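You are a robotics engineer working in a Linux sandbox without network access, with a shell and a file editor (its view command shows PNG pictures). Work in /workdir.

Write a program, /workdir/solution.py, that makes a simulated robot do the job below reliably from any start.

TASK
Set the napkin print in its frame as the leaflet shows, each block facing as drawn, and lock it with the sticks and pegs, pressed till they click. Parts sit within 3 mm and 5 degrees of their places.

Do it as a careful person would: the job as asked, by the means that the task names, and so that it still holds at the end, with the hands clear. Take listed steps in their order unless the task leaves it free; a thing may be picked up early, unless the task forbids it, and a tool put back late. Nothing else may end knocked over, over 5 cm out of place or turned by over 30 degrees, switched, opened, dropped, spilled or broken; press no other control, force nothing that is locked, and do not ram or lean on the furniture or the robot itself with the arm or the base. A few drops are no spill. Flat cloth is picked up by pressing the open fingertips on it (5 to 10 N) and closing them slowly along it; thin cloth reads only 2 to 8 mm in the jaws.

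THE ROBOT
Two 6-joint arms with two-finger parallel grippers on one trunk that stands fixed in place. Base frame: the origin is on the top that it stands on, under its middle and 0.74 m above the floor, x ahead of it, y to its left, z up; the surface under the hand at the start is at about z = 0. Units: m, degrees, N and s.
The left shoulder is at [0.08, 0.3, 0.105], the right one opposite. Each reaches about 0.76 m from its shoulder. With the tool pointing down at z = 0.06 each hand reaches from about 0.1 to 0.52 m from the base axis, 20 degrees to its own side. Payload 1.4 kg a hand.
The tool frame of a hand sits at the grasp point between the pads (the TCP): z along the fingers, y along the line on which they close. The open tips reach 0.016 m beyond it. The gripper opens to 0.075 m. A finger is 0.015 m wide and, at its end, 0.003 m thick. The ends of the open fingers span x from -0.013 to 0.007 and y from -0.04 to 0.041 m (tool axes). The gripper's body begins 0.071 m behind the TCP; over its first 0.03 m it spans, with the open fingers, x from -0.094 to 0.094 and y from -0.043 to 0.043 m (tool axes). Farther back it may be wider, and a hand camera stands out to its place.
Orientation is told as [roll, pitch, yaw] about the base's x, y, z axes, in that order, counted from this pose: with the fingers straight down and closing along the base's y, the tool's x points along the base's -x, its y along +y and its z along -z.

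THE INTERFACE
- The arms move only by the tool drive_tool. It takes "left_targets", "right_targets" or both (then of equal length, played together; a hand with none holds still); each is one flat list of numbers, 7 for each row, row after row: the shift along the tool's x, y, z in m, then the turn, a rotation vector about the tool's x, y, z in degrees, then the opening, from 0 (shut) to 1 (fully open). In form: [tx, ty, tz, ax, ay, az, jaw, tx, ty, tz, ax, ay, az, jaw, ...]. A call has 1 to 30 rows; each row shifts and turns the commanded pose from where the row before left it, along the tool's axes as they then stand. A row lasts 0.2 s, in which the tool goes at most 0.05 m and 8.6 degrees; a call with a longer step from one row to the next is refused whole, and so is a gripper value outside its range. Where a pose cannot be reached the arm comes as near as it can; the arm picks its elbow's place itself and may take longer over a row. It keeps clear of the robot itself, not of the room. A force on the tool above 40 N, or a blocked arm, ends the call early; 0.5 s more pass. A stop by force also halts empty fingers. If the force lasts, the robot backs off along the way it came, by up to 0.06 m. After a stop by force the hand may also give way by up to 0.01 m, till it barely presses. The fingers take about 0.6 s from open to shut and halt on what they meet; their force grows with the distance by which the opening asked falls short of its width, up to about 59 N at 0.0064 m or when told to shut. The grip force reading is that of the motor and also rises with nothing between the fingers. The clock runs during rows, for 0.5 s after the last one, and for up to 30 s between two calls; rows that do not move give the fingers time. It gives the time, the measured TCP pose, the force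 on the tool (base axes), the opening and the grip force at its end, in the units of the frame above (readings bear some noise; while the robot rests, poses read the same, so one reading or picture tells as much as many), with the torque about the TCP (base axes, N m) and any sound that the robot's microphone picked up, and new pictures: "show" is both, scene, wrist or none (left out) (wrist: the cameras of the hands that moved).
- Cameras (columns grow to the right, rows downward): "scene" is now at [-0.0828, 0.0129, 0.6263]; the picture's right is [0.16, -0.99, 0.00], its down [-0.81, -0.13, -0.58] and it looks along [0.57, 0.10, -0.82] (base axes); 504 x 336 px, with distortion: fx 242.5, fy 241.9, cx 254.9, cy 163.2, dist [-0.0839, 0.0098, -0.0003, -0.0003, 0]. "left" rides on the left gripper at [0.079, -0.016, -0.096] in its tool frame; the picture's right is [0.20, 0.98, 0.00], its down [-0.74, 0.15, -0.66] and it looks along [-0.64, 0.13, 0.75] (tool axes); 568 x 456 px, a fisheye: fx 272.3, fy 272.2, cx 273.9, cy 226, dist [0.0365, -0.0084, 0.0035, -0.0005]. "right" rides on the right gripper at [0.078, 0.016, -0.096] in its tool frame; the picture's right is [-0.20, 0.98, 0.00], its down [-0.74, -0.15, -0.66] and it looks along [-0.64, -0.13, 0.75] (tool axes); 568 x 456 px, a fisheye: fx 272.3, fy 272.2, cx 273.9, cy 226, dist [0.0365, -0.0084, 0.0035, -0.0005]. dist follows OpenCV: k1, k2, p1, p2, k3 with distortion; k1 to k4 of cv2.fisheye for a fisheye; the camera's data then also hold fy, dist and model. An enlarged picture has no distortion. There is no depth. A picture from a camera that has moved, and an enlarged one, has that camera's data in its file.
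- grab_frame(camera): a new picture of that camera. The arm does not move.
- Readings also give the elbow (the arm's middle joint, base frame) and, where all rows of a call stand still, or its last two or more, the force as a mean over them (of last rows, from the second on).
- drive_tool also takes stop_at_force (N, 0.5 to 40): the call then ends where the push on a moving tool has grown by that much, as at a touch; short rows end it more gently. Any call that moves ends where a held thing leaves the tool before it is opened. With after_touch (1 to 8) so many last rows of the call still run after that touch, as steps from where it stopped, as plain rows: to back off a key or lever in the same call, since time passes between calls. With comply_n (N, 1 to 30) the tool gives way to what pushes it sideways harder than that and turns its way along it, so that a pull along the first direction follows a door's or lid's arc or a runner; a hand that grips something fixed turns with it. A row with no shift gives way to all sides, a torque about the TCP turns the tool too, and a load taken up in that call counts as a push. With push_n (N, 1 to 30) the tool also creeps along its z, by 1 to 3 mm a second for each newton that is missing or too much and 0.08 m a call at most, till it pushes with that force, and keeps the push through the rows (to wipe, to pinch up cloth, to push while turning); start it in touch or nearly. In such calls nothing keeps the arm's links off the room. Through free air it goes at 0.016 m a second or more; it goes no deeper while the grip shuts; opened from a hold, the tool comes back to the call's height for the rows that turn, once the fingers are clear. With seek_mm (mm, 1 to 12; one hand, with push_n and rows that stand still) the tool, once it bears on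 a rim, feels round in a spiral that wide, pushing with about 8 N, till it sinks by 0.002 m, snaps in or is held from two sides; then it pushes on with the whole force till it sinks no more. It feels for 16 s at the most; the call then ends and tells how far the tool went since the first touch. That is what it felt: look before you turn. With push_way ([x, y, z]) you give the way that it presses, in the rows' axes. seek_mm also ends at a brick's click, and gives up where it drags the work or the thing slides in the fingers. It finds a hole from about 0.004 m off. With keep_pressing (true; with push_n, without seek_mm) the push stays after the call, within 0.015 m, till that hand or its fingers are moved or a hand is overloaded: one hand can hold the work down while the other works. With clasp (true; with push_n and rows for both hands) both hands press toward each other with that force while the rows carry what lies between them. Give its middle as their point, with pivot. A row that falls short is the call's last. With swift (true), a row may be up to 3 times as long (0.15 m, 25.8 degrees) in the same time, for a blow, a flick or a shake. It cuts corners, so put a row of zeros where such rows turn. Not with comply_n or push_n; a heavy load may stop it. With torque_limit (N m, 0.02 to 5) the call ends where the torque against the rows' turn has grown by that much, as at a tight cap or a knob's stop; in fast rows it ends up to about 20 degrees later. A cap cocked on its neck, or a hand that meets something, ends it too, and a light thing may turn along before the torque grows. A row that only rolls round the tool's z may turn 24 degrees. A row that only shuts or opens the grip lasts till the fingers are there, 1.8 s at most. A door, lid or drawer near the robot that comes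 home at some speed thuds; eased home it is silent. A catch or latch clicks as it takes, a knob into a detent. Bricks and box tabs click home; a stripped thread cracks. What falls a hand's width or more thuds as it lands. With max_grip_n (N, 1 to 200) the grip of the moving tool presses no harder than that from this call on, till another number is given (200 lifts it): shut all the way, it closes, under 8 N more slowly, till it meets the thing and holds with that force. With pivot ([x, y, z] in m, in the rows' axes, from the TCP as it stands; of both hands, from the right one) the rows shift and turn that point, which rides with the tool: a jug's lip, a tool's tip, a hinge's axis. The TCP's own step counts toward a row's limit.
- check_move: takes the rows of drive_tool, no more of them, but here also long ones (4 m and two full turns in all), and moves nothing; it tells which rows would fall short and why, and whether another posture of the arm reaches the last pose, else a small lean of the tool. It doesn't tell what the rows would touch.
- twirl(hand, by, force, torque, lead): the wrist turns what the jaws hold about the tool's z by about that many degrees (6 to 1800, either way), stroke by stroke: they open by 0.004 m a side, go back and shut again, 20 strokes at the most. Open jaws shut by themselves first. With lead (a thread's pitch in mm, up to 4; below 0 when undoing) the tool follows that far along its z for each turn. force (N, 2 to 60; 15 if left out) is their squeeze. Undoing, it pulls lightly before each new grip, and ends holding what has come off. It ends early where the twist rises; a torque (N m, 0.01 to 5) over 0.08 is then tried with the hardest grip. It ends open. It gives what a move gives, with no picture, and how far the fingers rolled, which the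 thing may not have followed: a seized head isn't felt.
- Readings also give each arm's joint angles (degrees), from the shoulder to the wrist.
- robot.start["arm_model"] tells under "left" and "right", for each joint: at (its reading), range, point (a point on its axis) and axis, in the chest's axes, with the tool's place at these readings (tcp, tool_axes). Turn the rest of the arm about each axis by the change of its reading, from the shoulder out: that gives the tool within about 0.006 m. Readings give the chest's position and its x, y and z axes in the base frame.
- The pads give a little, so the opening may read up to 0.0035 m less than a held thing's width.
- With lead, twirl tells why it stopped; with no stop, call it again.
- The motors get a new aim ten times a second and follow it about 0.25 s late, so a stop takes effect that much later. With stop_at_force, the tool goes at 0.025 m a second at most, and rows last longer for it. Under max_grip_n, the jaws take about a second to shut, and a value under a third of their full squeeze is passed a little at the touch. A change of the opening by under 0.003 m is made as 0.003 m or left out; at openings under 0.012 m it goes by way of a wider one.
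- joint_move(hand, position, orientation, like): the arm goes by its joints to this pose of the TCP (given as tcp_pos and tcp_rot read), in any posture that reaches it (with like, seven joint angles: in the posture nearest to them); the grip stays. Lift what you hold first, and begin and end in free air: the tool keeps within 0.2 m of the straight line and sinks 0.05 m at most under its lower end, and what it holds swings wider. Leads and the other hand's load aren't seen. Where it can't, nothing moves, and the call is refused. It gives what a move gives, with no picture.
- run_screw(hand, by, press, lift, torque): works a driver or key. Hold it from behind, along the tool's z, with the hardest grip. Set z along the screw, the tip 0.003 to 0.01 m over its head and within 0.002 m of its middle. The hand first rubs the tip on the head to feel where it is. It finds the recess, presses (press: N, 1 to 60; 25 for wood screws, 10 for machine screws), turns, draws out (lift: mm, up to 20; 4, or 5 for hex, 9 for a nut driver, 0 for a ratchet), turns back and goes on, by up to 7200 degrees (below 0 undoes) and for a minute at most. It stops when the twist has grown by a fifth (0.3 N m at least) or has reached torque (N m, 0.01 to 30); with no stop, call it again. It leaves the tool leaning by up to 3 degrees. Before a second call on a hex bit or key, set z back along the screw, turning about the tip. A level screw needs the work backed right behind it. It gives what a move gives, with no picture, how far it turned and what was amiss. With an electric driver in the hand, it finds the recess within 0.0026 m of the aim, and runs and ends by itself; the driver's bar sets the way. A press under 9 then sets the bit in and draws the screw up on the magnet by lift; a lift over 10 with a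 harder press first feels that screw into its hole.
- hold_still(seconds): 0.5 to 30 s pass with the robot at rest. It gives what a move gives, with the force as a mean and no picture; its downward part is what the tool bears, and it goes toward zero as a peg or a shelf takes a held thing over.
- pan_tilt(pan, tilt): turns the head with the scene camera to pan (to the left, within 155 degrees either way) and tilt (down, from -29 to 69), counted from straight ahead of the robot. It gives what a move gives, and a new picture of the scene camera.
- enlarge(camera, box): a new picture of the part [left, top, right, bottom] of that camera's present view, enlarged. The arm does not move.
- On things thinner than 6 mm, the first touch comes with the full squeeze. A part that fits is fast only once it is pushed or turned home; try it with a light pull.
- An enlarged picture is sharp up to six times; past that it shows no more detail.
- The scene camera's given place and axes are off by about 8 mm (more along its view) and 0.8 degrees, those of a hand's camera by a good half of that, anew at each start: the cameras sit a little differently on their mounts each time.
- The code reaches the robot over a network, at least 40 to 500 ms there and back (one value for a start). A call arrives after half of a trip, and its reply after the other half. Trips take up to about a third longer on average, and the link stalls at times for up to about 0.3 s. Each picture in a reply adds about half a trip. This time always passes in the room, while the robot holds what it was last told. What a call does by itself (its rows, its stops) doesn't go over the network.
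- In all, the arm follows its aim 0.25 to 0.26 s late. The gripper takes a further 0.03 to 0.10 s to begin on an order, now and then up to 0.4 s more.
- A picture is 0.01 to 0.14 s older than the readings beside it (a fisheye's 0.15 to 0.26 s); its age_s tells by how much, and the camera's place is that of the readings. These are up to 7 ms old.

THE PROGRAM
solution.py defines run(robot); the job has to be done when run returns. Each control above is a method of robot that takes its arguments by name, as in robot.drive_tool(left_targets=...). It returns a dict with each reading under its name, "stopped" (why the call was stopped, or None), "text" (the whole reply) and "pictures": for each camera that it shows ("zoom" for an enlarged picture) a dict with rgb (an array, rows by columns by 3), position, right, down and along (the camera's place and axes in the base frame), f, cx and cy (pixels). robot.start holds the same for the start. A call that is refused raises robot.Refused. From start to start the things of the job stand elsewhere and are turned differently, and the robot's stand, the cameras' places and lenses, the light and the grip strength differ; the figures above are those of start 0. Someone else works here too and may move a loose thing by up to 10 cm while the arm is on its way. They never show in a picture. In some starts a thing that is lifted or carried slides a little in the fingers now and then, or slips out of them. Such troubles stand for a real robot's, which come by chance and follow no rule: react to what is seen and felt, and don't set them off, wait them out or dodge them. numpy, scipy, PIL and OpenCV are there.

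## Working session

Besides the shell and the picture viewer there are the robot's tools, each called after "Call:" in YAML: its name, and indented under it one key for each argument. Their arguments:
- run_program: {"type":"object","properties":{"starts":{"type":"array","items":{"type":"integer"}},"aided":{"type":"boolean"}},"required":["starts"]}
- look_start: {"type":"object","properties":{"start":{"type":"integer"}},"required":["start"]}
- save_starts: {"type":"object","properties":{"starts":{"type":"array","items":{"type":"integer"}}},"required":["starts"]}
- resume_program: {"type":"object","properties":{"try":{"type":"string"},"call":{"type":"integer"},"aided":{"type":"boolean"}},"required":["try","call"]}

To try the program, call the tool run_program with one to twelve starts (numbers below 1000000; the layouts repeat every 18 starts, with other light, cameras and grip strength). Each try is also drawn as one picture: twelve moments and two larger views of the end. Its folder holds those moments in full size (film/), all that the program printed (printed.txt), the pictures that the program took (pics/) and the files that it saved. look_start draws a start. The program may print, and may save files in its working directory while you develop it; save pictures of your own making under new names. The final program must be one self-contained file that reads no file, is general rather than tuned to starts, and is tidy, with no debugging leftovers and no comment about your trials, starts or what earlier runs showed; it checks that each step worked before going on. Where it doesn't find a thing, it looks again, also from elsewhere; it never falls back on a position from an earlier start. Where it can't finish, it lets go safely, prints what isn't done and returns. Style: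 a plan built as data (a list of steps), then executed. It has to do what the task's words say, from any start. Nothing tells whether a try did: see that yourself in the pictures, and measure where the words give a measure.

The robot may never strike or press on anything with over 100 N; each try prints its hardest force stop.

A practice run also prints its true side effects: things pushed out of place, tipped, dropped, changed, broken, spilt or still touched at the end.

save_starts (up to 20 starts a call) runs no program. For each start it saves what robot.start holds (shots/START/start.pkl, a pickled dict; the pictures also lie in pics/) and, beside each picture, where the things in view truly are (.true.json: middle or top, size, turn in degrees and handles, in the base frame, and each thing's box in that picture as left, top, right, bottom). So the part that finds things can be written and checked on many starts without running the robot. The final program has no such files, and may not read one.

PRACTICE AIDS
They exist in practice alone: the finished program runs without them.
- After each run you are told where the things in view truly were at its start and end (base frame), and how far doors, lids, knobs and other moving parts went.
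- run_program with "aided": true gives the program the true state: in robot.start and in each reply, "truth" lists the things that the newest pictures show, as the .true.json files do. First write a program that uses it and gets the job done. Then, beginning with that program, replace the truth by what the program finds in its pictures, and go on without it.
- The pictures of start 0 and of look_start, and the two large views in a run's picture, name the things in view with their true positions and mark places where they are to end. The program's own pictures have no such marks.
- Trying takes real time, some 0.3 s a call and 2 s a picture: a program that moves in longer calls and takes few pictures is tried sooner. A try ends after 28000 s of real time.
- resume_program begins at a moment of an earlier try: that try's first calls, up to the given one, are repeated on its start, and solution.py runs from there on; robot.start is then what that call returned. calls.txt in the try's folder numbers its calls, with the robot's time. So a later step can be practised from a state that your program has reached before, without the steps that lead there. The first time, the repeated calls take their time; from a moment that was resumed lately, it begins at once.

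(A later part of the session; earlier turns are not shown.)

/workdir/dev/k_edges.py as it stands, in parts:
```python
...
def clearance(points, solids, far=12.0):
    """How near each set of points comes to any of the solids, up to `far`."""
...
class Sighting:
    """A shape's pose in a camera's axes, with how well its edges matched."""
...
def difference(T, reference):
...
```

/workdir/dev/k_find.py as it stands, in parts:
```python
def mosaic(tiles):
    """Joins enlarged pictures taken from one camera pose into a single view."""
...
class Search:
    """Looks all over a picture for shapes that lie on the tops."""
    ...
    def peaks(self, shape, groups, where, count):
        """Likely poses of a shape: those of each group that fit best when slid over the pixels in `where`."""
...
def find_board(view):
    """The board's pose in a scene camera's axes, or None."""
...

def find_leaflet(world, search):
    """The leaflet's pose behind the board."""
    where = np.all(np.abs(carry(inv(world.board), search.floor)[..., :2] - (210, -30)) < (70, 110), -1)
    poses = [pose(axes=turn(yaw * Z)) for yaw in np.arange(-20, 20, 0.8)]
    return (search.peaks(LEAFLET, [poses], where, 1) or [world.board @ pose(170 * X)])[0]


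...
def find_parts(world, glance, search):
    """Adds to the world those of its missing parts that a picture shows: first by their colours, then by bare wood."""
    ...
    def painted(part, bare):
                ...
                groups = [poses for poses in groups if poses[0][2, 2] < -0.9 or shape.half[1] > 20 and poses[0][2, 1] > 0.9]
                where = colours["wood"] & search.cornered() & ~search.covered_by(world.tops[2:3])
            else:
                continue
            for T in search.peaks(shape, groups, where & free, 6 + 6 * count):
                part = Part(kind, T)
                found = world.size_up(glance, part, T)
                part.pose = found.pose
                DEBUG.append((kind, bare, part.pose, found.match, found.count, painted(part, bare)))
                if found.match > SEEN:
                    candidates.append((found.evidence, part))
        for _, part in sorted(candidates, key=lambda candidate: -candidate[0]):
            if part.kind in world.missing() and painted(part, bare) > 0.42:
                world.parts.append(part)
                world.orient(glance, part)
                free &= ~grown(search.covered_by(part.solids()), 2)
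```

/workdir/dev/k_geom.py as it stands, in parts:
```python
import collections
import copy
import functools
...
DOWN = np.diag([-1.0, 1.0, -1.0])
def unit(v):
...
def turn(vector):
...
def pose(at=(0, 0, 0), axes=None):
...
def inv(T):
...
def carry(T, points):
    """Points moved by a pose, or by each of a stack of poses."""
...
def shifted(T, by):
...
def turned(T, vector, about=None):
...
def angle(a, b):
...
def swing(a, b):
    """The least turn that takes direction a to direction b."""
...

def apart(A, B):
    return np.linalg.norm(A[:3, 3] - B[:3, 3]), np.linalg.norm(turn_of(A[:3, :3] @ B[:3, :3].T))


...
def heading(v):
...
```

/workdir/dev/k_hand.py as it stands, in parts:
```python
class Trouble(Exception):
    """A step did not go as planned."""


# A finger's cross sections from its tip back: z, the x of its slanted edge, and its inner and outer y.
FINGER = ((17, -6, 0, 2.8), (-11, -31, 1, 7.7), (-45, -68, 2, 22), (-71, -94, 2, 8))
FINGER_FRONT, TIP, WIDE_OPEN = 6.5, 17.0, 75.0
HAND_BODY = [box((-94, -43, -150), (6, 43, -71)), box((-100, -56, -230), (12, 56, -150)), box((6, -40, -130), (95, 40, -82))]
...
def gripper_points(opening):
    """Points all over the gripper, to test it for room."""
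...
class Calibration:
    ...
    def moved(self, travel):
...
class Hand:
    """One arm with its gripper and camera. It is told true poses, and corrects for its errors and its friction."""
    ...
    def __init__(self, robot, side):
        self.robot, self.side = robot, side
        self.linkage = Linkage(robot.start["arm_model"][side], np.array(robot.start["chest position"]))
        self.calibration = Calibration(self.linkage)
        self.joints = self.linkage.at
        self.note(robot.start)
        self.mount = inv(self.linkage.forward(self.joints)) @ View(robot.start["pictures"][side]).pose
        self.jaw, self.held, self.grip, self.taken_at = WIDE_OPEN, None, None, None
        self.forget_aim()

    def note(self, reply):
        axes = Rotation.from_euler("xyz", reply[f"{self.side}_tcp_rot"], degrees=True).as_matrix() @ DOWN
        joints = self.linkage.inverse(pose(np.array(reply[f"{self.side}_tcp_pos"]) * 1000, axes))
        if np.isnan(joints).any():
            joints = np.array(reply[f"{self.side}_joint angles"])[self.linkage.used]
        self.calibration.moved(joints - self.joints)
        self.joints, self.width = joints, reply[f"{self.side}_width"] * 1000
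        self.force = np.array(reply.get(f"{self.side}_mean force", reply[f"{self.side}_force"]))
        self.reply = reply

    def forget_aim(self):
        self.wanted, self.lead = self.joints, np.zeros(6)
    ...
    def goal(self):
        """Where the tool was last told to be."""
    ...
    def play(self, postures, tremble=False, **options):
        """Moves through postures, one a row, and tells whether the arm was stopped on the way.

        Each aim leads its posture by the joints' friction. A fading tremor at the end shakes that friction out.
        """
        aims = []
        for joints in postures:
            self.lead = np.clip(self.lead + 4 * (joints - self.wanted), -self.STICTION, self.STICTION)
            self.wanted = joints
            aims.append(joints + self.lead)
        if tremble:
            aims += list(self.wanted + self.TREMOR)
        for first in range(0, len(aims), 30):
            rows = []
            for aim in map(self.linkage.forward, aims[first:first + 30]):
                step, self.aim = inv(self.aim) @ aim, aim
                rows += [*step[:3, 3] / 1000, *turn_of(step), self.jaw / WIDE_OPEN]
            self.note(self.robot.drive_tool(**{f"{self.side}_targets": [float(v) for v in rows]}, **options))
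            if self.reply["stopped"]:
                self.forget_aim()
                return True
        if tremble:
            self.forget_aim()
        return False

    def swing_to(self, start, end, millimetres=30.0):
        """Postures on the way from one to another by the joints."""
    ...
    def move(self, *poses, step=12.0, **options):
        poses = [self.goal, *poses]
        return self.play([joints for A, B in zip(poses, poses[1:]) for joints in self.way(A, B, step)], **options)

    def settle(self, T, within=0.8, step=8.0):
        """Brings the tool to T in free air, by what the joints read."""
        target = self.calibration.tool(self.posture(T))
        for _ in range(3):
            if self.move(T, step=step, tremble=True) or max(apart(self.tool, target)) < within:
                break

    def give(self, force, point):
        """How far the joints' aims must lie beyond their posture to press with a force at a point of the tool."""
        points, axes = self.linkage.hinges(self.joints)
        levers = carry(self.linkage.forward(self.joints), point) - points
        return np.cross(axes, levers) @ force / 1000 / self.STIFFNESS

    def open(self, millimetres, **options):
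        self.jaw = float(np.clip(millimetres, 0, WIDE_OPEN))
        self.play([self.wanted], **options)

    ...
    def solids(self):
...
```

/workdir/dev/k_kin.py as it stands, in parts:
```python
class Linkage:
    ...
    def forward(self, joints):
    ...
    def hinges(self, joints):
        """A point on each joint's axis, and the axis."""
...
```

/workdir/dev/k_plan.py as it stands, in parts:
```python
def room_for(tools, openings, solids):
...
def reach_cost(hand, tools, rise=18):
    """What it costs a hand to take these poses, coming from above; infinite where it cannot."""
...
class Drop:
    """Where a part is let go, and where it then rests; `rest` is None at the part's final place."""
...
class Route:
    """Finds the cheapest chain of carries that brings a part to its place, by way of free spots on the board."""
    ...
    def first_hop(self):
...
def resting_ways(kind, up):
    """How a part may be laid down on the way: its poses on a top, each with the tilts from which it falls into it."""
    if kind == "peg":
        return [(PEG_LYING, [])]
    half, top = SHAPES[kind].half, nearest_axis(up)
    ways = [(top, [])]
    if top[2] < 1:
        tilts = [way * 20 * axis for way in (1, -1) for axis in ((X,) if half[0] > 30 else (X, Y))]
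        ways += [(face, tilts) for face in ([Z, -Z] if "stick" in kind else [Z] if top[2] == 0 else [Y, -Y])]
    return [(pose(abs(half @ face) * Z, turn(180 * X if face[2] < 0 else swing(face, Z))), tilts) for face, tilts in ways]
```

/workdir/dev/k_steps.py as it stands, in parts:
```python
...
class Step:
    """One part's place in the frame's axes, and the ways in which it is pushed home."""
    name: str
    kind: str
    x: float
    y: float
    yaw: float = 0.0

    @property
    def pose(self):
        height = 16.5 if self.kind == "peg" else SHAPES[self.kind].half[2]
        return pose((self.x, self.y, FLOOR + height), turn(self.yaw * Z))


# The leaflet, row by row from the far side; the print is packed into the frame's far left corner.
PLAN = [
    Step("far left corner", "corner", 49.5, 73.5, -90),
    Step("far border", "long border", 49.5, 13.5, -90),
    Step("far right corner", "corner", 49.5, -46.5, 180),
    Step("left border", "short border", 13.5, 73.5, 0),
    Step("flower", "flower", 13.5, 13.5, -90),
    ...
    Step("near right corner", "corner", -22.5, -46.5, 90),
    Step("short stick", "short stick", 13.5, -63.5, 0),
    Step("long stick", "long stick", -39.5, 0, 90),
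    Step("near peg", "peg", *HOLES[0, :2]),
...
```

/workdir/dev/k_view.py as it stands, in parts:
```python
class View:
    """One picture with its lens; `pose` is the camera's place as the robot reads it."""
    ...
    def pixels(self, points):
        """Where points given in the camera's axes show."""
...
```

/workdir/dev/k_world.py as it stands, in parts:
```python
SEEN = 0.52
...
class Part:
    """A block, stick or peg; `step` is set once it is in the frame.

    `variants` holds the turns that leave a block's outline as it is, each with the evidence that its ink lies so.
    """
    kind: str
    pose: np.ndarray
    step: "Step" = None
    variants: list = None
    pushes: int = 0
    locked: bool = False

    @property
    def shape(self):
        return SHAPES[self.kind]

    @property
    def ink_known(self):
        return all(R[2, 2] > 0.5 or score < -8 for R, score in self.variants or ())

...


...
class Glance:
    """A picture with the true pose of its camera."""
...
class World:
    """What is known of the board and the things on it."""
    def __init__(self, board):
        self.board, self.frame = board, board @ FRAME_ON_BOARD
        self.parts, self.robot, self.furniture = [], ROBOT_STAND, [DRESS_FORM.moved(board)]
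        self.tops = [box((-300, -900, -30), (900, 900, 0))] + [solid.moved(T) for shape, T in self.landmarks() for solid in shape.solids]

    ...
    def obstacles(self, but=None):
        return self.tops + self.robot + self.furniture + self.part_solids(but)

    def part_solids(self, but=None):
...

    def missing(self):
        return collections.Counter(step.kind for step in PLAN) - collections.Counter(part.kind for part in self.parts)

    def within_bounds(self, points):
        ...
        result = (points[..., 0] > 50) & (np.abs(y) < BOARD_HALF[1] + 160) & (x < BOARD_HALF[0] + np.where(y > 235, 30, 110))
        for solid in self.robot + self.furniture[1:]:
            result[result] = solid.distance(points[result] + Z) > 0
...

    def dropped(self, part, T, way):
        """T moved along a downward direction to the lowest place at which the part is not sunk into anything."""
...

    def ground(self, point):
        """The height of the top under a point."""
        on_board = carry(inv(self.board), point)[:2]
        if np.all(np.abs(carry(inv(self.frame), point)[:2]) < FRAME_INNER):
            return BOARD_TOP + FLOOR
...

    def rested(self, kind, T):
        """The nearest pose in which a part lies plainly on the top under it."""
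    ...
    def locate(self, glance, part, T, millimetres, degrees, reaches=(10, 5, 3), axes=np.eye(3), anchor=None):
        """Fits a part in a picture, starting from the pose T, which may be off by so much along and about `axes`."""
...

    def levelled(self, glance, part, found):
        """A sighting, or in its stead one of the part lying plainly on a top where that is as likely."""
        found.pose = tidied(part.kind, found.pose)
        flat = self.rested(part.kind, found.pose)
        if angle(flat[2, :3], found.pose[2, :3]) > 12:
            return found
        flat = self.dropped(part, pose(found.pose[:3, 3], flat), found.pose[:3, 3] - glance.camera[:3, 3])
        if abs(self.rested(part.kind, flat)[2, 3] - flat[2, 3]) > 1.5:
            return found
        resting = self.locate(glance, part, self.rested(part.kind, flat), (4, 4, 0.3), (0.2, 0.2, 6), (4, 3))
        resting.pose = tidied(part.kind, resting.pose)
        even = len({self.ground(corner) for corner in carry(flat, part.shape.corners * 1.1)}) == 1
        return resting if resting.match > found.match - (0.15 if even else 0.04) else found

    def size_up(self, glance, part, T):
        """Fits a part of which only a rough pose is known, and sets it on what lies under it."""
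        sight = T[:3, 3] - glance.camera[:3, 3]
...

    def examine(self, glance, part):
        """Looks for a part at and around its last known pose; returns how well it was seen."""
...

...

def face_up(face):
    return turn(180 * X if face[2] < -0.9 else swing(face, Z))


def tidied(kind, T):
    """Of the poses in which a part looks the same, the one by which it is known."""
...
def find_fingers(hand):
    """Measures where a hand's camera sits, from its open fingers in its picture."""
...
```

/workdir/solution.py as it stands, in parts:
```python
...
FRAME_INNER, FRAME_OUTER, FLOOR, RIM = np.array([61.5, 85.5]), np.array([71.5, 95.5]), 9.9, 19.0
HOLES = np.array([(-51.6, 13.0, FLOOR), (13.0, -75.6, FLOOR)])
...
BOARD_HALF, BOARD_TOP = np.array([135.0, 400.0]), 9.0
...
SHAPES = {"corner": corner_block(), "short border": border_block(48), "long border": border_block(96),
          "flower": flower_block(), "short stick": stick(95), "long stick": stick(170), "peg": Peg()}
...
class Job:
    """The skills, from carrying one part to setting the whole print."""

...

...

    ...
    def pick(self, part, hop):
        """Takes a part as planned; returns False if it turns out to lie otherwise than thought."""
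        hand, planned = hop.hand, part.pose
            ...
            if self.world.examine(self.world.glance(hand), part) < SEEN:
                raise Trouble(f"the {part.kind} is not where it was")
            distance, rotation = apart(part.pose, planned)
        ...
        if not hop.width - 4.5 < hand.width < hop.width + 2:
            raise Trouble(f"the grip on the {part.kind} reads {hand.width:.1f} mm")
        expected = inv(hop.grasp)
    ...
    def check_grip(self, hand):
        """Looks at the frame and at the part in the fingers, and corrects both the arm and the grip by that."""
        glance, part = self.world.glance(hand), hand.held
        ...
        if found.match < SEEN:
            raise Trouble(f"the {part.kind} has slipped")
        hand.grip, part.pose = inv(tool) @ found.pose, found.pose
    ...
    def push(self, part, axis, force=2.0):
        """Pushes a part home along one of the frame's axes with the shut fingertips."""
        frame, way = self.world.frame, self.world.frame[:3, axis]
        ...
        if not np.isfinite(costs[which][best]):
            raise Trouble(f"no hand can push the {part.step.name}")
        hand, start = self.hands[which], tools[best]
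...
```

```bash
cd /workdir; python - <<'E'
p='/workdir/dev/k_world.py';s=open(p).read()
a=s.index('    def levelled');b=s.index('    def size_up')
s=s[:a]+'''    def levelled(self, glance, part, found):
        """A sighting, or in its stead one of the part lying plainly on a top where that is as likely."""
        found.pose = tidied(part.kind, found.pose)
        flat = self.rested(part.kind, found.pose)
        even = len({self.ground(corner) for corner in carry(flat, part.shape.corners * 1.1)}) == 1
        if angle(flat[2, :3], found.pose[2, :3]) < 12:
            flat = self.dropped(part, pose(found.pose[:3, 3], flat), found.pose[:3, 3] - glance.camera[:3, 3])
            if abs(self.rested(part.kind, flat)[2, 3] - flat[2, 3]) < 1.5:
                resting = self.locate(glance, part, self.rested(part.kind, flat), (4, 4, 0.3), (0.2, 0.2, 6), (4, 3))
                if resting.match > found.match - (0.15 if even else 0.05):
                    return Sighting(tidied(part.kind, resting.pose), max(resting.match, found.match), resting.count)
        if even and part.kind != "peg":
            found.match -= 0.1
        return found

'''+s[b:]
s=s.replace('''    def missing(self):''','''    def part_for(self, step):
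        return next((part for part in self.parts if part.step is step), None)

    def missing(self):''')
s=s.replace('''    def examine(self, glance, part):''','''    def still_there(self, glance, part):
        found = self.locate(glance, part, part.pose, (2, 2, 0.5), (1, 1, 3), (4, 3))
        return found.match > 0.62 and max(apart(found.pose, part.pose)) < 4

    def examine(self, glance, part):''')
open(p,'w').write(s)

p='/workdir/dev/k_plan.py';s=open(p).read()
s=s.replace("turn(180 * X if face[2] < 0 else swing(face, Z))","face_up(face)")
open(p,'w').write(s)

p='/workdir/dev/k_find.py';s=open(p).read()
s=s.replace('''                DEBUG.append((kind, bare, part.pose, found.match, found.count, painted(part, bare)))
''','')
s=s.replace('''def find_leaflet''','''def board_on_table(camera, seen):
    """The pose of the board as a camera has seen it, with the camera's own errors taken out: it lies level on the table."""
    board = camera @ seen
    board = turned(board, swing(board[:3, 2], Z), camera[:3, 3])
    return shifted(board, -board[2, 3] / camera[2, 2] * camera[:3, 2])


def find_leaflet''')
open(p,'w').write(s)
E
cat > dev/k_job.py <<'E'


class Arms:
    """Gets the two arms about, one at a time, and looks with them and with the head."""

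    OVERHEAD = 55.0

    def __init__(self, robot):
        self.robot, self.world, self.busy = robot, None, None
        self.hands = [Hand(robot, "left"), Hand(robot, "right")]

    def outline(self, hand):
        points = gripper_points(round(hand.jaw if hand.held is None else hand.width))
        return points if hand.held is None else np.vstack([points, carry(hand.grip, hand.held.shape.skin[::3])])

    def raised(self, hand, T, height):
        return shifted(T, max(0, height - carry(T, self.outline(hand))[:, 2].min()) * Z)

    def travel(self, hand, T, tremble=False):
        """Brings a hand to T, once the other one is out of the way."""
        if self.busy is not hand:
            self.park()
        self.busy = hand
        self.fly(hand, T, tremble)

    def fly(self, hand, T, tremble=False):
        """Up, over everything that lies about, and down again."""
        obstacles, ways = self.world.obstacles(but=hand.held), []
        for tucked, height in itertools.product((False, True), (self.OVERHEAD, self.OVERHEAD + 30)):
            up = hand.way(hand.goal, self.raised(hand, hand.goal, height), 14)
            over = self.raised(hand, T, height)
            down = [hand.posture(over)] + hand.way(over, T, 14)
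            stops = [up[-1], *[hand.tucked(end) for end in (up[-1], down[0]) if tucked], down[0]]
            across = [joints for a, b in zip(stops, stops[1:]) for joints in hand.swing_to(a, b)]
            tools = np.array([hand.calibration.tool(joints) for joints in across])
            ways.append((clearance(carry(tools, self.outline(hand)), obstacles).min(), up + across + down))
            if ways[-1][0] > 10:
                break
        hand.play(max(ways, key=lambda way: way[0])[1], tremble)

    @staticmethod
    def parking(hand):
        outward = turn(math.copysign(100, hand.linkage.base[1]) * Z)
        return pose(hand.linkage.base + outward @ (320, 0, 130), outward @ DOWN)

    def park(self):
        if self.busy:
            self.fly(self.busy, self.parking(self.busy))
        self.busy = None

    def clear_view(self):
        """Parks both arms before anything is known of the room: they are drawn in first, and only then swung out."""
        for hand in self.hands:
            parked = hand.posture(self.parking(hand))
            stops = [hand.wanted, hand.tucked(hand.wanted), hand.tucked(parked), parked]
            hand.play([joints for a, b in zip(stops, stops[1:]) for joints in hand.swing_to(a, b)])

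    def choose(self, tools, costs, opening, room, purpose):
        """Of some tool poses, the cheapest that a hand can reach with so much room around it; and that hand."""
        tools = np.array(tools)
        free = room_for(tools, [opening] * len(tools), self.world.obstacles()) > room
        costs = [np.where(free, costs + reach_cost(hand, tools), np.inf) + 0.4 * (hand is not self.busy) for hand in self.hands]
        which, best = np.unravel_index(np.argmin(costs), np.shape(costs))
        if not np.isfinite(costs[which][best]):
            raise Trouble(f"no hand can get there to {purpose}")
        return self.hands[which], tools[best]

    def overview(self, pan):
        """One sharp view of the table, joined from enlarged pictures of the scene camera."""
        whole, tile = View(self.robot.pan_tilt(pan=pan, tilt=58)["pictures"]["scene"]), np.array([128, 85])
        table = whole.pixels(carry(inv(whole.pose), [(x, y, 0) for x in (50, 590) for y in (-620, 0, 620)]))
        low, high = np.maximum(table.min(0), 6), np.minimum(table.max(0), whole.size - 6)
        starts = [np.linspace(a, b - size, math.ceil((b - a - 6) / (size - 6))).round() for a, b, size in zip(low, high, tile)]
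        boxes = [[int(v) for v in (*corner, *(corner + tile))] for corner in itertools.product(*starts)]
        return mosaic([self.robot.enlarge(camera="scene", box=box)["pictures"]["zoom"] for box in boxes])

    def survey(self, pan=0):
        """Parks the arms and brings what is known of the table up to date."""
        self.park()
        for aside in (0, 15, -15):
            view = self.overview(pan + aside)
            if (seen := find_board(view)) is not None:
                break
        else:
            raise Trouble("the board with the frame is not to be seen")
        world = self.world = self.world or World(board_on_table(view.pose, seen))
        glance = Glance(view, world.board @ inv(seen))
        search = Search(glance)
        if world.leaflet is None:
            world.leaflet = find_leaflet(world, search)
        world.parts = [part for part in world.parts if world.still_there(glance, part)]
        find_parts(world, glance, search)

    def calibrate(self, hand):
        """Learns where a hand's camera sits and how the arm errs, from its fingers and from views of the frame."""
        base, side, sightings = hand.linkage.base, np.sign(hand.linkage.base[1]), []
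        for bearing, radius in ((-70, 190), (0, 200), (45, 260)):
            axes = turn(side * bearing * Z)
            self.travel(hand, pose(base + axes @ (radius, 0, 85), turn(-side * 30 * Z) @ axes @ DOWN))
            sightings.append(find_fingers(hand))
            if sightings[-1].match > 0.75:
                break
        hand.mount = max(sightings, key=lambda found: found.match).pose
        toward = self.world.frame[:3, 3] * [1, 1, 0] - base
        axes, reach = turn(heading(toward) * Z), min(np.linalg.norm(toward), 380)
        views = (((-30, 0, 110), 0, 10, 0), ((0, 0, 80), 80, 0, 0), ((0, 0, 80), -80, 0, 0), ((-60, 0, 80), 0, 35, 0),
                 ((-20, 50, 85), 0, 0, 30), ((-20, -50, 85), 20, 0, -30))
        good = 0
        for at, yaw, pitch, roll in views * 2:
            self.travel(hand, pose(base + axes @ (at + reach * X), axes @ turn(yaw * Z) @ turn(-pitch * Y) @ turn(roll * X) @ DOWN))
            good += self.world.glance(hand).match > 0
            if good == len(views):
                return
        raise Trouble(f"the {hand.side} hand's camera does not find the frame")

    def prepare(self):
        self.clear_view()
        self.survey()
        for hand in self.hands:
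            self.calibrate(hand)
        shifts = [hand.calibration.base() for hand in self.hands]
        self.world.robot = [solid.moved(T) for solid, T in zip(ROBOT_STAND, [np.mean(shifts, 0), *shifts])]

    def look_at(self, point, facing):
        """A hand camera's glance at a point, from as near to the direction `facing` as the arms allow."""
        ways = [turn(yaw * Z) @ turn(lean * Y) @ DOWN for yaw in range(0, 360, 20) for lean in (-30, -15, 0, 15, 30)]
        tools = [pose(point, R) @ pose((back, 0, -75)) for R in ways for back in (0, 50)]
        squarely = unit(carry(np.array(tools), [self.hands[0].mount[:3, 3]])[:, 0] - point) @ facing
        hand, tool = self.choose(tools, np.where(squarely > 0.3, -4 * squarely, np.inf), WIDE_OPEN, 10, "look")
        hand.jaw = WIDE_OPEN
        self.travel(hand, tool)
        return self.world.glance(hand)

    def look_for(self, kind):
        """Searches the table anew, with the head and then with the hands, until a loose part of a kind turns up."""
        def found():
            return any(part.kind == kind and part.step is None for part in self.world.parts)

        for pan in (0, 20, -20):
            self.survey(pan)
            if found():
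                return
        for y, x in itertools.product(range(-480, 481, 120), (150, 0, -170)):
            with contextlib.suppress(Trouble):
                glance = self.look_at(carry(self.world.board, (x, y, 20)), Z)
                find_parts(self.world, glance, Search(glance))
            if found():
                return
        raise Defeat(f"no {kind} is to be found")


class Job(Arms):
    """The skills, from carrying one part to setting the whole print."""

    # Taking and leaving.

    def pick(self, part, hop):
        """Takes a part as planned; returns False if it turns out to lie otherwise than thought."""
        hand, planned = hop.hand, part.pose
        hand.jaw = WIDE_OPEN
        self.travel(hand, part.pose @ hop.grasp @ pose(-50 * Z))
        for opening, back in ((hop.width + 24, 22), (hop.width + Route.PICK_GAP, 0)):
            if self.world.examine(self.world.glance(hand), part) < SEEN:
                raise Trouble(f"the {part.kind} is not where it was")
            distance, rotation = apart(part.pose, planned)
            if distance > 6 or rotation > 8:
                return False
            hand.jaw = min(opening, WIDE_OPEN)
            hand.settle(part.pose @ hop.grasp @ pose(-back * Z))
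        hand.open(0, max_grip_n=40)
        if not hop.width - 4.5 < hand.width < hop.width + 2:
            raise Trouble(f"the grip on the {part.kind} reads {hand.width:.1f} mm")
        expected = inv(hop.grasp)
        hand.held, hand.taken_at = part, part.pose
        hand.grip = pose((inv(hand.tool) @ part.pose)[:3, 3] * [1, 0, 1] + expected[1, 3] * Y, expected)
        return True

    def check_grip(self, hand):
        """Looks at the frame and at the part in the fingers, and corrects both the arm and the grip by that."""
        glance, part = self.world.glance(hand), hand.held
        tool = glance.camera @ inv(hand.mount)

        def sighting(shift=0 * X, spin=0):
            start = tool @ turned(shifted(hand.grip, shift), spin * Y, TIP * Z)
            return self.world.locate(glance, part, start, (2.5, 0.4, 2.5), (0.8, 4, 0.8), axes=tool[:3, :3])

        found = sighting()
        if found.match < 0.68:
            slides = itertools.product((0 * X, 6 * X, -6 * X, 5 * Z, -5 * Z), (0, -10, 10))
            found = max((sighting(*slide) for slide in slides), key=lambda other: other.match)
        if found.match < 0.45:
            raise Trouble(f"the {part.kind} has slipped")
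        hand.grip, part.pose = inv(tool) @ found.pose, found.pose
        return found.match

    def let_go(self, hand, rest, gap, away):
        hand.held.pose, hand.held = rest, None
        hand.open(hand.width + 1 + Route.RELEASE_GAP)
        if gap > Route.RELEASE_GAP:
            hand.open(hand.width + gap - Route.RELEASE_GAP)
        hand.move(shifted(hand.goal, away), step=8)

    def put_down(self, hand, release, rest):
        part = hand.held
        self.travel(hand, shifted(release, 20 * Z) @ inv(hand.grip))
        self.check_grip(hand)
        hand.settle(shifted(release, 1 * Z) @ inv(hand.grip))
        hand.move(shifted(release, -1.5 * Z) @ inv(hand.grip), step=2)
        self.let_go(hand, rest, 14, -45 * hand.goal[:3, 2])
        if self.world.examine(self.world.glance(hand), part) < SEEN:
            raise Trouble(f"the {part.kind} does not lie where it was put")

    def recover(self):
        """Puts back what is still held, frees the fingers, and looks over the table."""
        if hand := self.busy:
            hand.forget_aim()
            if hand.held and hand.width > 5:
                with contextlib.suppress(Trouble):
                    self.fly(hand, shifted(hand.taken_at, Z) @ inv(hand.grip))
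                hand.held.pose = hand.tool @ hand.grip
            hand.held = None
            if hand.jaw == 0 and hand.width > 3:
                hand.open(hand.width + 6)
        if self.world:
            self.survey()

    # Setting parts in the frame.

    def packed(self, step):
        """A part's place as the parts already set allow it."""
        T, half = step.pose, np.abs(step.pose[:3, :3]) @ SHAPES[step.kind].half
        for part in self.world.parts:
            if part.step not in (None, step) and part.kind != "peg":
                due, now = (carry(P, part.shape.corners) for P in (part.step.pose, inv(self.world.frame) @ part.pose))
                beyond = due.min(0) - step.pose[:3, 3] - half
                beside = np.abs(due.mean(0) - step.pose[:3, 3]) - half - np.ptp(due, axis=0) / 2
                for axis in (0, 1):
                    if abs(beyond[axis]) < 2 and beside[1 - axis] < 2:
                        T[axis, 3] = min(T[axis, 3], now[:, axis].min() - half[axis])
        return T

    def goals(self, step):
        """Where a part may be let go: at its place, or a finger's breadth short of it."""
        if step.kind == "peg":
            return [Drop(self.world.frame @ step.pose @ pose(axes=turn(yaw * Z))) for yaw in range(0, 360, 15)]
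        place = self.packed(step)
        gaps = {"long stick": [(7, 0)], "short stick": [(0, 7)]}.get(step.kind, [(0, 0), (8, 0), (0, 8)])
        return [Drop(self.world.frame @ shifted(place, (-x, -y, 0)) @ pose(axes=R), None, (x + y) / 10)
                for x, y in gaps for R in step.likenesses()]

    def lower_block(self, step, hand, release):
        """Lowers a block or a stick a little clear of its neighbours and slides it up to them."""
        frame = self.world.frame
        free = np.abs((inv(frame) @ release)[:2, 3] - self.packed(step)[:2, 3]) < 4
        slide = frame[:3, :2] @ free
        entry = shifted(release, -3.5 * slide)
        self.come_down(hand, entry, 27, 2)
        path = [shifted(entry, 1.2 * Z), shifted(release, 1.2 * Z + 2.5 * slide), shifted(release, -1.5 * Z + slide)]
        hand.move(*[T @ inv(hand.grip) for T in path], step=2)

    def lower_long_stick(self, step, hand, release):
        """The stick just fits between the walls: its left end goes in first, up to the wall, and then the other."""
        left = self.world.frame[:3, 1]
        entry = turned(shifted(release, -4 * left + 8 * Z), -5 * self.world.frame[:3, 0])
        self.come_down(hand, entry, 27, 2)
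        path = [shifted(entry, 1.5 * Z + 8 * left), shifted(release, 3 * left + Z), shifted(release, 2 * left - 2 * Z), shifted(release, -2 * Z)]
        hand.move(*[T @ inv(hand.grip) for T in path], step=2)

    def lower_peg(self, step, hand, release):
        """Feels for the hole with the peg's pilot, at the aim and then in rings around it."""
        self.come_down(hand, release, 32, 10)
        rings = [(radius, a) for radius, count in ((0, 1), (2, 6), (4, 10)) for a in np.arange(count) * 360 / count]
        for radius, a in rings:
            aim = shifted(release, turn(a * Z) @ X * radius)
            hand.settle(shifted(aim, 9.5 * Z) @ inv(hand.grip))
            hand.move(shifted(aim, 0.5 * Z) @ inv(hand.grip), step=2)
            if (hand.tool @ hand.grip)[2, 3] - release[2, 3] < 4.5:
                hand.move(shifted(aim, -4 * Z) @ inv(hand.grip), step=2, tremble=True)
                return
        raise Trouble(f"the {step.name} does not find its hole")

    def come_down(self, hand, entry, high, low):
        """Brings the held part down over a pose, correcting by a look at two heights."""
        self.travel(hand, shifted(entry, (high + 2) * Z) @ inv(hand.grip), tremble=True)
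        self.check_grip(hand)
        hand.settle(shifted(entry, high * Z) @ inv(hand.grip))
        hand.settle(shifted(entry, low * Z) @ inv(hand.grip))
        self.check_grip(hand)

    def set_in(self, step, hand, release):
        part = hand.held
        {"peg": self.lower_peg, "long stick": self.lower_long_stick}.get(step.kind, self.lower_block)(step, hand, release)
        rest = release if step.kind == "peg" else self.world.rested(part.kind, hand.tool @ hand.grip)
        self.let_go(hand, rest, Route.RELEASE_GAP, 30 * Z)
        part.pushes = 0
        self.check_place(hand, part, step)

    def check_place(self, hand, part, step):
        part.step = None
        if self.world.examine(self.world.glance(hand), part) < SEEN or not self.belongs(part, step):
            raise Trouble(f"the {step.name} is not in its place")
        part.step = step

    def misfit(self, part, step):
        """How far a part is from a step's place: x, y, z and the angle."""
        now, due = inv(self.world.frame) @ part.pose, step.pose
        rotation = min(apart(now, due @ pose(axes=R))[1] for R in step.likenesses())
        return np.append(now[:3, 3] - due[:3, 3], angle(now[:3, 2], Z) if step.kind == "peg" else rotation)

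    def belongs(self, part, step):
        """Whether a part stands so near a step's place that pushing or pressing will bring it home."""
        x, y, z, rotation = self.misfit(part, step)
        if step.kind == "peg":
            return math.hypot(x, y) < 7 and z < 6.5 and rotation < 22
        return -14 < x < 3 and -14 < y < 3 and z < 2.5 and rotation < 18

    def push(self, part, axis):
        """Pushes a part home along one of the frame's axes with the shut fingertips."""
        frame, way = self.world.frame, self.world.frame[:3, axis]
        across, place = np.cross(Z, way), frame @ part.step.pose
        rear, home = ((carry(T, part.shape.corners) @ way).min() for T in (part.pose, place))
        touch = part.pose[:3, 3] * [1, 1, 0] + (rear - 3 - part.pose[:3, 3] @ way) * way
        if part.kind == "long stick":
            touch += HOLES[0, 1] * frame[:3, 1]
        tools, costs = [], []
        for height, side, roll, lean, gap in itertools.product((5, 11.5), (1, -1), (12, 22), range(-30, 31, 10), (3, 1.8)):
            axes = turn(-roll * across) @ turn(lean * way) @ np.column_stack([side * across, side * way, -Z])
            tip = touch + (BOARD_TOP + FLOOR + height + 6 * abs(math.sin(math.radians(lean)))) * Z
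            tools.append(pose(tip - gap * way - TIP * axes[:, 2], axes))
            costs.append(height / 12 - gap / 10)
        part.pushes += 1
        hand, start = self.choose(tools, np.array(costs), 0, 1.2, f"push the {part.step.name}")
        hand.jaw = 0.0
        self.travel(hand, shifted(start, 24 * Z), tremble=True)
        self.world.glance(hand)
        hand.settle(start)
        end = shifted(start, (home - 3 - carry(start, TIP * Z) @ way) * way)
        hand.move(end, step=2)
        hand.bear((5 if "stick" in part.kind else 2) * way)
        hand.play(hand.swing_to(hand.wanted, hand.posture(shifted(hand.tool, -2 * way)), 6))
        hand.move(shifted(hand.goal, 30 * Z - 3 * way), step=8)
        part.pose = shifted(pose(part.pose[:3, 3], nearest_like(part.pose, place)), -self.misfit(part, part.step)[axis] * way)
        self.check_place(hand, part, part.step)

    def press(self, part):
        """Presses a standing peg down with the shut fingertips, harder and harder, until it clicks."""
        seat = carry(self.world.frame @ part.step.pose, part.shape.half[2] * Z)
        ways = [turn(yaw * Z) @ turn(lean * Y) @ DOWN for yaw in range(0, 360, 15) for lean in (0, 7, 14)]
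        part.pushes += 1
        hand, tool = self.choose([pose(seat + 12 * Z, R) @ pose(-TIP * Z) for R in ways], np.zeros(len(ways)), 0, 2, f"press the {part.step.name}")
        hand.jaw = 0.0
        self.travel(hand, shifted(tool, 15 * Z), tremble=True)
        self.check_place(hand, part, part.step)
        top = carry(part.pose, part.shape.half[2] * Z)
        over = shifted(tool, (top - seat) * [0.7, 0.7, 0])
        hand.settle(shifted(over, (top[2] - seat[2] - 9) * Z))
        hand.move(shifted(over, -12 * Z), step=2)
        seated = hand.wanted
        for force in (6, 12, 18, 24, 30):
            hand.bear(-force * Z, seated)
            part.locked |= "click" in hand.heard
            if part.locked:
                break
        hand.bear(0 * Z, seated)
        hand.move(shifted(hand.goal, 30 * Z), step=8)
        self.check_place(hand, part, part.step)

    # Working through the plan.

    def fetch(self, step):
        """Carries a part for a step one leg of its way to the frame."""
        loose = [part for part in self.world.parts if part.kind == step.kind and part.step is None]
        for part in loose:
            if self.belongs(part, step):
                part.step = step
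                return
        if not loose:
            return self.look_for(step.kind)
        goals = self.goals(step)
        hops = [(hop, part) for part in loose if (hop := Route(self.world, self.hands, part, goals).first_hop())]
        if not hops:
            raise Trouble(f"no hand can take the {step.kind}")
        hop, part = min(hops, key=lambda option: option[0].cost - 10 * self.world.in_frame(option[1]))
        if not part.ink_known and part.looks < 4:
            part.looks += 1
            with contextlib.suppress(Trouble):
                return self.world.examine(self.look_at(part.pose[:3, 3], part.pose[:3, 2]), part)
        if self.pick(part, hop):
            if hop.rest is None:
                self.set_in(step, hop.hand, hop.release)
            else:
                self.put_down(hop.hand, hop.release, hop.rest)

    def next_action(self, step):
        """What a step still needs, as a function to call; None once it is done."""
        part = self.world.part_for(step)
        if part is None:
            return lambda: self.fetch(step)
        if step.kind == "peg":
            return None if part.locked else lambda: self.press(part)
        later = PLAN[PLAN.index(step) + 1:]
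        shut_in = [other for other in later if self.world.part_for(other) and (other.kind == "peg" or "stick" not in step.kind)]
        short = -self.misfit(part, step)[:2] * {"short stick": [0.3, 1], "long stick": [1, 0]}.get(step.kind, 1)
        if shut_in or part.pushes >= 3 or short.max() < (0.9 if "stick" in step.kind else 2.8):
            return None
        return lambda: self.push(part, short.argmax())

    def work(self, plan):
        troubles = 0
        for _ in range(150):
            action = next(filter(None, map(self.next_action, plan)), None)
            if action is None:
                return
            try:
                action()
            except (Trouble, self.robot.Refused) as trouble:
                print(f"Trying again: {trouble}.")
                if (troubles := troubles + 1) > 15:
                    break
                self.recover()
        raise Defeat("too many attempts have failed")
E
python - <<'E'
p='/workdir/dev/k_hand.py';s=open(p).read()
s=s.replace('''    """A step did not go as planned."""
''','''    """A step did not go as planned."""


class Defeat(Exception):
    """The job cannot be finished."""
''')
s=s.replace('''        self.reply = reply
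''','''        self.reply = reply
        self.heard += str(reply.get("sound", ""))
''').replace('self.joints = self.linkage.at\n','self.joints, self.heard = self.linkage.at, ""\n')
s=s.replace('"""Moves through postures, one a row, and tells whether the arm was stopped on the way.','"""Moves through postures, one a row.')
s=s.replace('''                self.forget_aim()
                return True
        if tremble:
            self.forget_aim()
        return False
''','''                self.forget_aim()
                raise Trouble(f"the {self.side} arm was stopped: {self.reply['stopped']}")
        if tremble:
            self.forget_aim()
''')
s=s.replace("        return self.play([joints for A, B","        self.play([joints for A, B")
s=s.replace('''            if self.move(T, step=step, tremble=True) or max(apart(self.tool, target)) < within:
                break
''','''            self.move(T, step=step, tremble=True)
            if max(apart(self.tool, target)) < within:
                return
        if apart(self.tool, target)[0] > 3:
            raise Trouble(f"something is in the way of the {self.side} hand")
''')
a=s.index('    def give(');b=s.index('    def open(')
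s=s[:a]+'''    def bear(self, force, posture=None):
        """Presses with a force at the fingertips: the joints' aims go as far beyond a posture as their softness asks."""
        posture = self.wanted if posture is None else posture
        points, axes = self.linkage.hinges(posture)
        levers = carry(self.linkage.forward(posture), TIP * Z) - points
        aim = posture + np.cross(axes, levers) @ force / 1000 / self.STIFFNESS
        self.play(self.swing_to(self.wanted, aim, 4) + [aim] * 3)

'''+s[b:]
open(p,'w').write(s)
p='/workdir/dev/k_geom.py';s=open(p).read()
s=s.replace('import copy','import contextlib\nimport copy')
s=s.replace('''def apart(A, B):''','''def nearest_like(T, reference):
    """The axes that lie along those of `reference` and are nearest to those of T."""
    return reference[:3, :3] @ np.round(reference[:3, :3].T @ T[:3, :3])


def apart(A, B):''')
open(p,'w').write(s)
p='/workdir/dev/k_steps.py';s=open(p).read()
s=s.replace(", and the ways in which it is pushed home.",".").replace('''turn(self.yaw * Z))

''','''turn(self.yaw * Z))

    def likenesses(self):
        """The turns of the part that make no difference."""
        return [np.eye(3), *turn(180 * np.eye(3))] if "stick" in self.kind else [np.eye(3)]

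''',1)
open(p,'w').write(s)
p='/workdir/dev/k_world.py';s=open(p).read()
s=s.replace("    pushes: int = 0\n","    looks: int = 0\n    pushes: int = 0\n")
s=s.replace("self.parts, self.robot, self.furniture = [], ROBOT_STAND, [DRESS_FORM.moved(board)]","self.parts, self.robot, self.leaflet = [], ROBOT_STAND, None")
s=s.replace("self.tops + self.robot + self.furniture + self.part_solids(but)","self.tops + self.robot + [self.leaflet, DRESS_FORM.moved(self.board)] + self.part_solids(but)")
s=s.replace("self.robot + self.furniture[1:]","[*self.robot, self.leaflet]")
s=s.replace("if np.all(np.abs(carry(inv(self.frame), point)[:2]) < FRAME_INNER):","if self.in_frame(point):")
s=s.replace('''    def ground(self, point):''','''    def in_frame(self, point):
        return bool(np.all(np.abs(carry(inv(self.frame), point)[:2]) < FRAME_INNER))

    def ground(self, point):''')
open(p,'w').write(s)
p='/workdir/dev/k_job.py';s=open(p).read()
s=s.replace("self.world.in_frame(option[1])","self.world.in_frame(option[1].pose[:3, 3])")
open(p,'w').write(s)
p='/workdir/dev/k_find.py';s=open(p).read()
s=s.replace('''    """The leaflet's pose behind the board."""''','''    """The room that the leaflet takes up behind the board."""''').replace("return (search.peaks(LEAFLET, [poses], where, 1) or [world.board @ pose(170 * X)])[0]","return LEAFLET.solids[0].moved((search.peaks(LEAFLET, [poses], where, 1) or [world.board @ pose(170 * X)])[0])")
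open(p,'w').write(s)
E
grep -n -i "sound\|click\|thud" -r runs/010_start0/calls.txt runs/00*/printed.txt | head -5; head -c 600 runs/010_start0/calls.txt; python - <<'E'
import pickle
d=pickle.load(open('/workdir/shots/0/start.pkl','rb'));print(d.keys())
E
cat > /tmp/p.py <<'E'
import os;os.environ['PARTS']='k_geom k_kin k_view k_edges k_shapes k_hand k_world k_find k_plan k_steps k_job'
exec(open('/workdir/dev/load.py').read())
class Rb: pass
for s in map(int,sys.argv[1:]):
    rb=Rb();rb.start=pickle.load(open(f'shots/{s%18}/start.pkl','rb'))
    g,W0,_=pickle.load(open(f'/tmp/det{s}.pkl','rb'));W=World(W0.board);W.leaflet=W0.furniture[1];W.parts=[Part(p.kind,p.pose) for p in W0.parts];J=Job(rb);J.world=W
    out=[];t0=time.process_time()
    for step in PLAN:
        part=None;line=''
        for attempt in range(5):
            goals=J.goals(step)
            hops=[(Route(W,J.hands,p,goals).first_hop(),p) for p in ([part] if part else W.parts) if p.kind==step.kind and p.step is None]
            hops=[x for x in hops if x[0]]
            if not hops: line+=' NONE '+str([p.pose[:3,3].round() for p in W.parts if p.kind==step.kind and p.step is None]);W.parts.append(Part(step.kind,W.frame@step.pose,step));break
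            hop,part=min(hops,key=lambda x:x[0].cost);T=part.pose@hop.grasp
            line+=f' {hop.hand.side[0]}{round(angle(T[:3,2],-Z))}/{round(angle((hop.release@hop.grasp)[:3,2],-Z))}'
            if hop.rest is None: part.pose=W.frame@step.pose;part.step=step;break
            part.pose=tidied(part.kind,hop.rest)
        out.append(line)
    print(s,round(time.process_time()-t0),'|'.join(out))
E
(python /tmp/p.py 127 128 129 130 132 133 > /tmp/o1 2>&1 &  python /tmp/p.py 134 136 138 141 143 > /tmp/o2 2>&1; wait); cat /tmp/o1 /tmp/o2
```

```text
1 3.9 s drive_tool
2 7.1 s drive_tool
3 8.8 s drive_tool
4 9.1 s grab_frame
5 9.5 s enlarge
6 11.4 s drive_tool
7 13.6 s drive_tool
8 13.9 s grab_frame
9 18.4 s drive_tool
10 18.6 s grab_frame
11 24.6 s drive_tool
12 24.8 s grab_frame
13 28.8 s drive_tool
14 29.0 s grab_frame
15 31.5 s drive_tool
16 31.8 s grab_frame
17 34.7 s drive_tool
18 35.0 s grab_frame
19 41.1 s drive_tool
20 47.1 s drive_tool
21 48.9 s drive_tool
22 49.1 s grab_frame
23 49.5 s enlarge
24 51.5 s drive_tool
25 53.9 s drive_tool
26 54.1 s grab_frame
27 58.6 s drive_tool
28 58.9 s grab_frame
29 64.8 s drive_tool
30 65.0 s gdict_keys(['stopped', 'text', 'time', 'left_tcp_pos', 'left_tcp_rot', 'left_force', 'left_ft_torque', 'left_width', 'left_gripper_force', 'left_joint angles', 'left_elbow', 'right_tcp_pos', 'right_tcp_rot', 'right_force', 'right_ft_torque', 'right_width', 'right_gripper_force', 'right_joint angles', 'right_elbow', 'chest position', 'chest axes', 'head pan, tilt', 'pictures', 'arm_model'])
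127 9  l0/0| l0/0| l0/0| l0/0| r0/0 l0/0| r0/0| l0/0| l0/0| l0/0 l30/40 l0/0| NONE [array([ 475., -268.,   16.])]| r16/15| r35/45| r18/10 l35/45
128 5  l0/0| l0/0| l0/0| l0/0| r0/0 l0/0| r0/0| r28/15| l0/0| l30/40 l0/0| NONE [array([ 303., -245.,   18.])]| l0/70 l0/0| r35/45| l35/45
129 4  l0/0| l0/0| l0/0| l0/0| r0/0 l0/0| r0/0| l28/15| l0/0| l30/40 l0/0| NONE [array([ 319., -318.,    5.])]| l8/15| r33/30| r35/45
130 2  l0/0| l0/0| l0/0| l0/0| l0/0| r0/0| l29/15| l15/15 l0/0| l24/45 l0/0| NONE [array([ 307., -313.,   17.])]| l7/0| l35/45| r20/60
132 1  l0/0| l0/0| l0/0| l15/15| l30/30| l0/0| l15/15| NONE []| l30/30| NONE [array([ 429., -247.,   16.])]| r17/15| l35/45| r20/60
133 7  l0/0| l0/0| l0/0| l0/0| r15/15| r15/15| l30/40 l15/15| l0/0| l0/0 r45/45| NONE [array([ 399., -341.,   15.])]| l0/0| r33/30| NONE [array([ 356., -248.,   17.])]
134 7  l0/0| l0/0| l0/0| l0/0| r0/0| r15/15| r24/15| l0/0| l30/30 r45/45| NONE [array([ 177., -316.,   18.])]| l5/0| r35/45| r7/10 l35/45
136 12  l0/0| l0/0| l0/0| l0/0| r15/15| r0/0| l0/0 l45/45| l0/0| l0/0 l30/40 l0/0| NONE [array([ 436., -318.,   19.])]| r15/15| r20/60| r5/25 l35/45
138 6  l0/0| l0/0| r15/15| r0/0| r0/0| r0/0| l15/15| l0/0| l0/0 r45/45| NONE [array([ 367., -511.,    9.])]| r15/15| r35/45| r0/25 l35/45
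141 1  l0/0| l0/0| l0/0| l15/15| l9/0| l15/15| l15/15| l15/15| l0/0| NONE [array([ 359., -326.,    5.])]| l0/0| r35/45| r39/60
143 1  r0/0| r0/0| l15/15| r0/0| r15/15| r0/0| l15/15| l0/0 r0/0| l15/15| NONE [array([ 319., -413.,   18.])]| r16/15| r35/45| NONE [array([ 369., -487.,   17.])]
```

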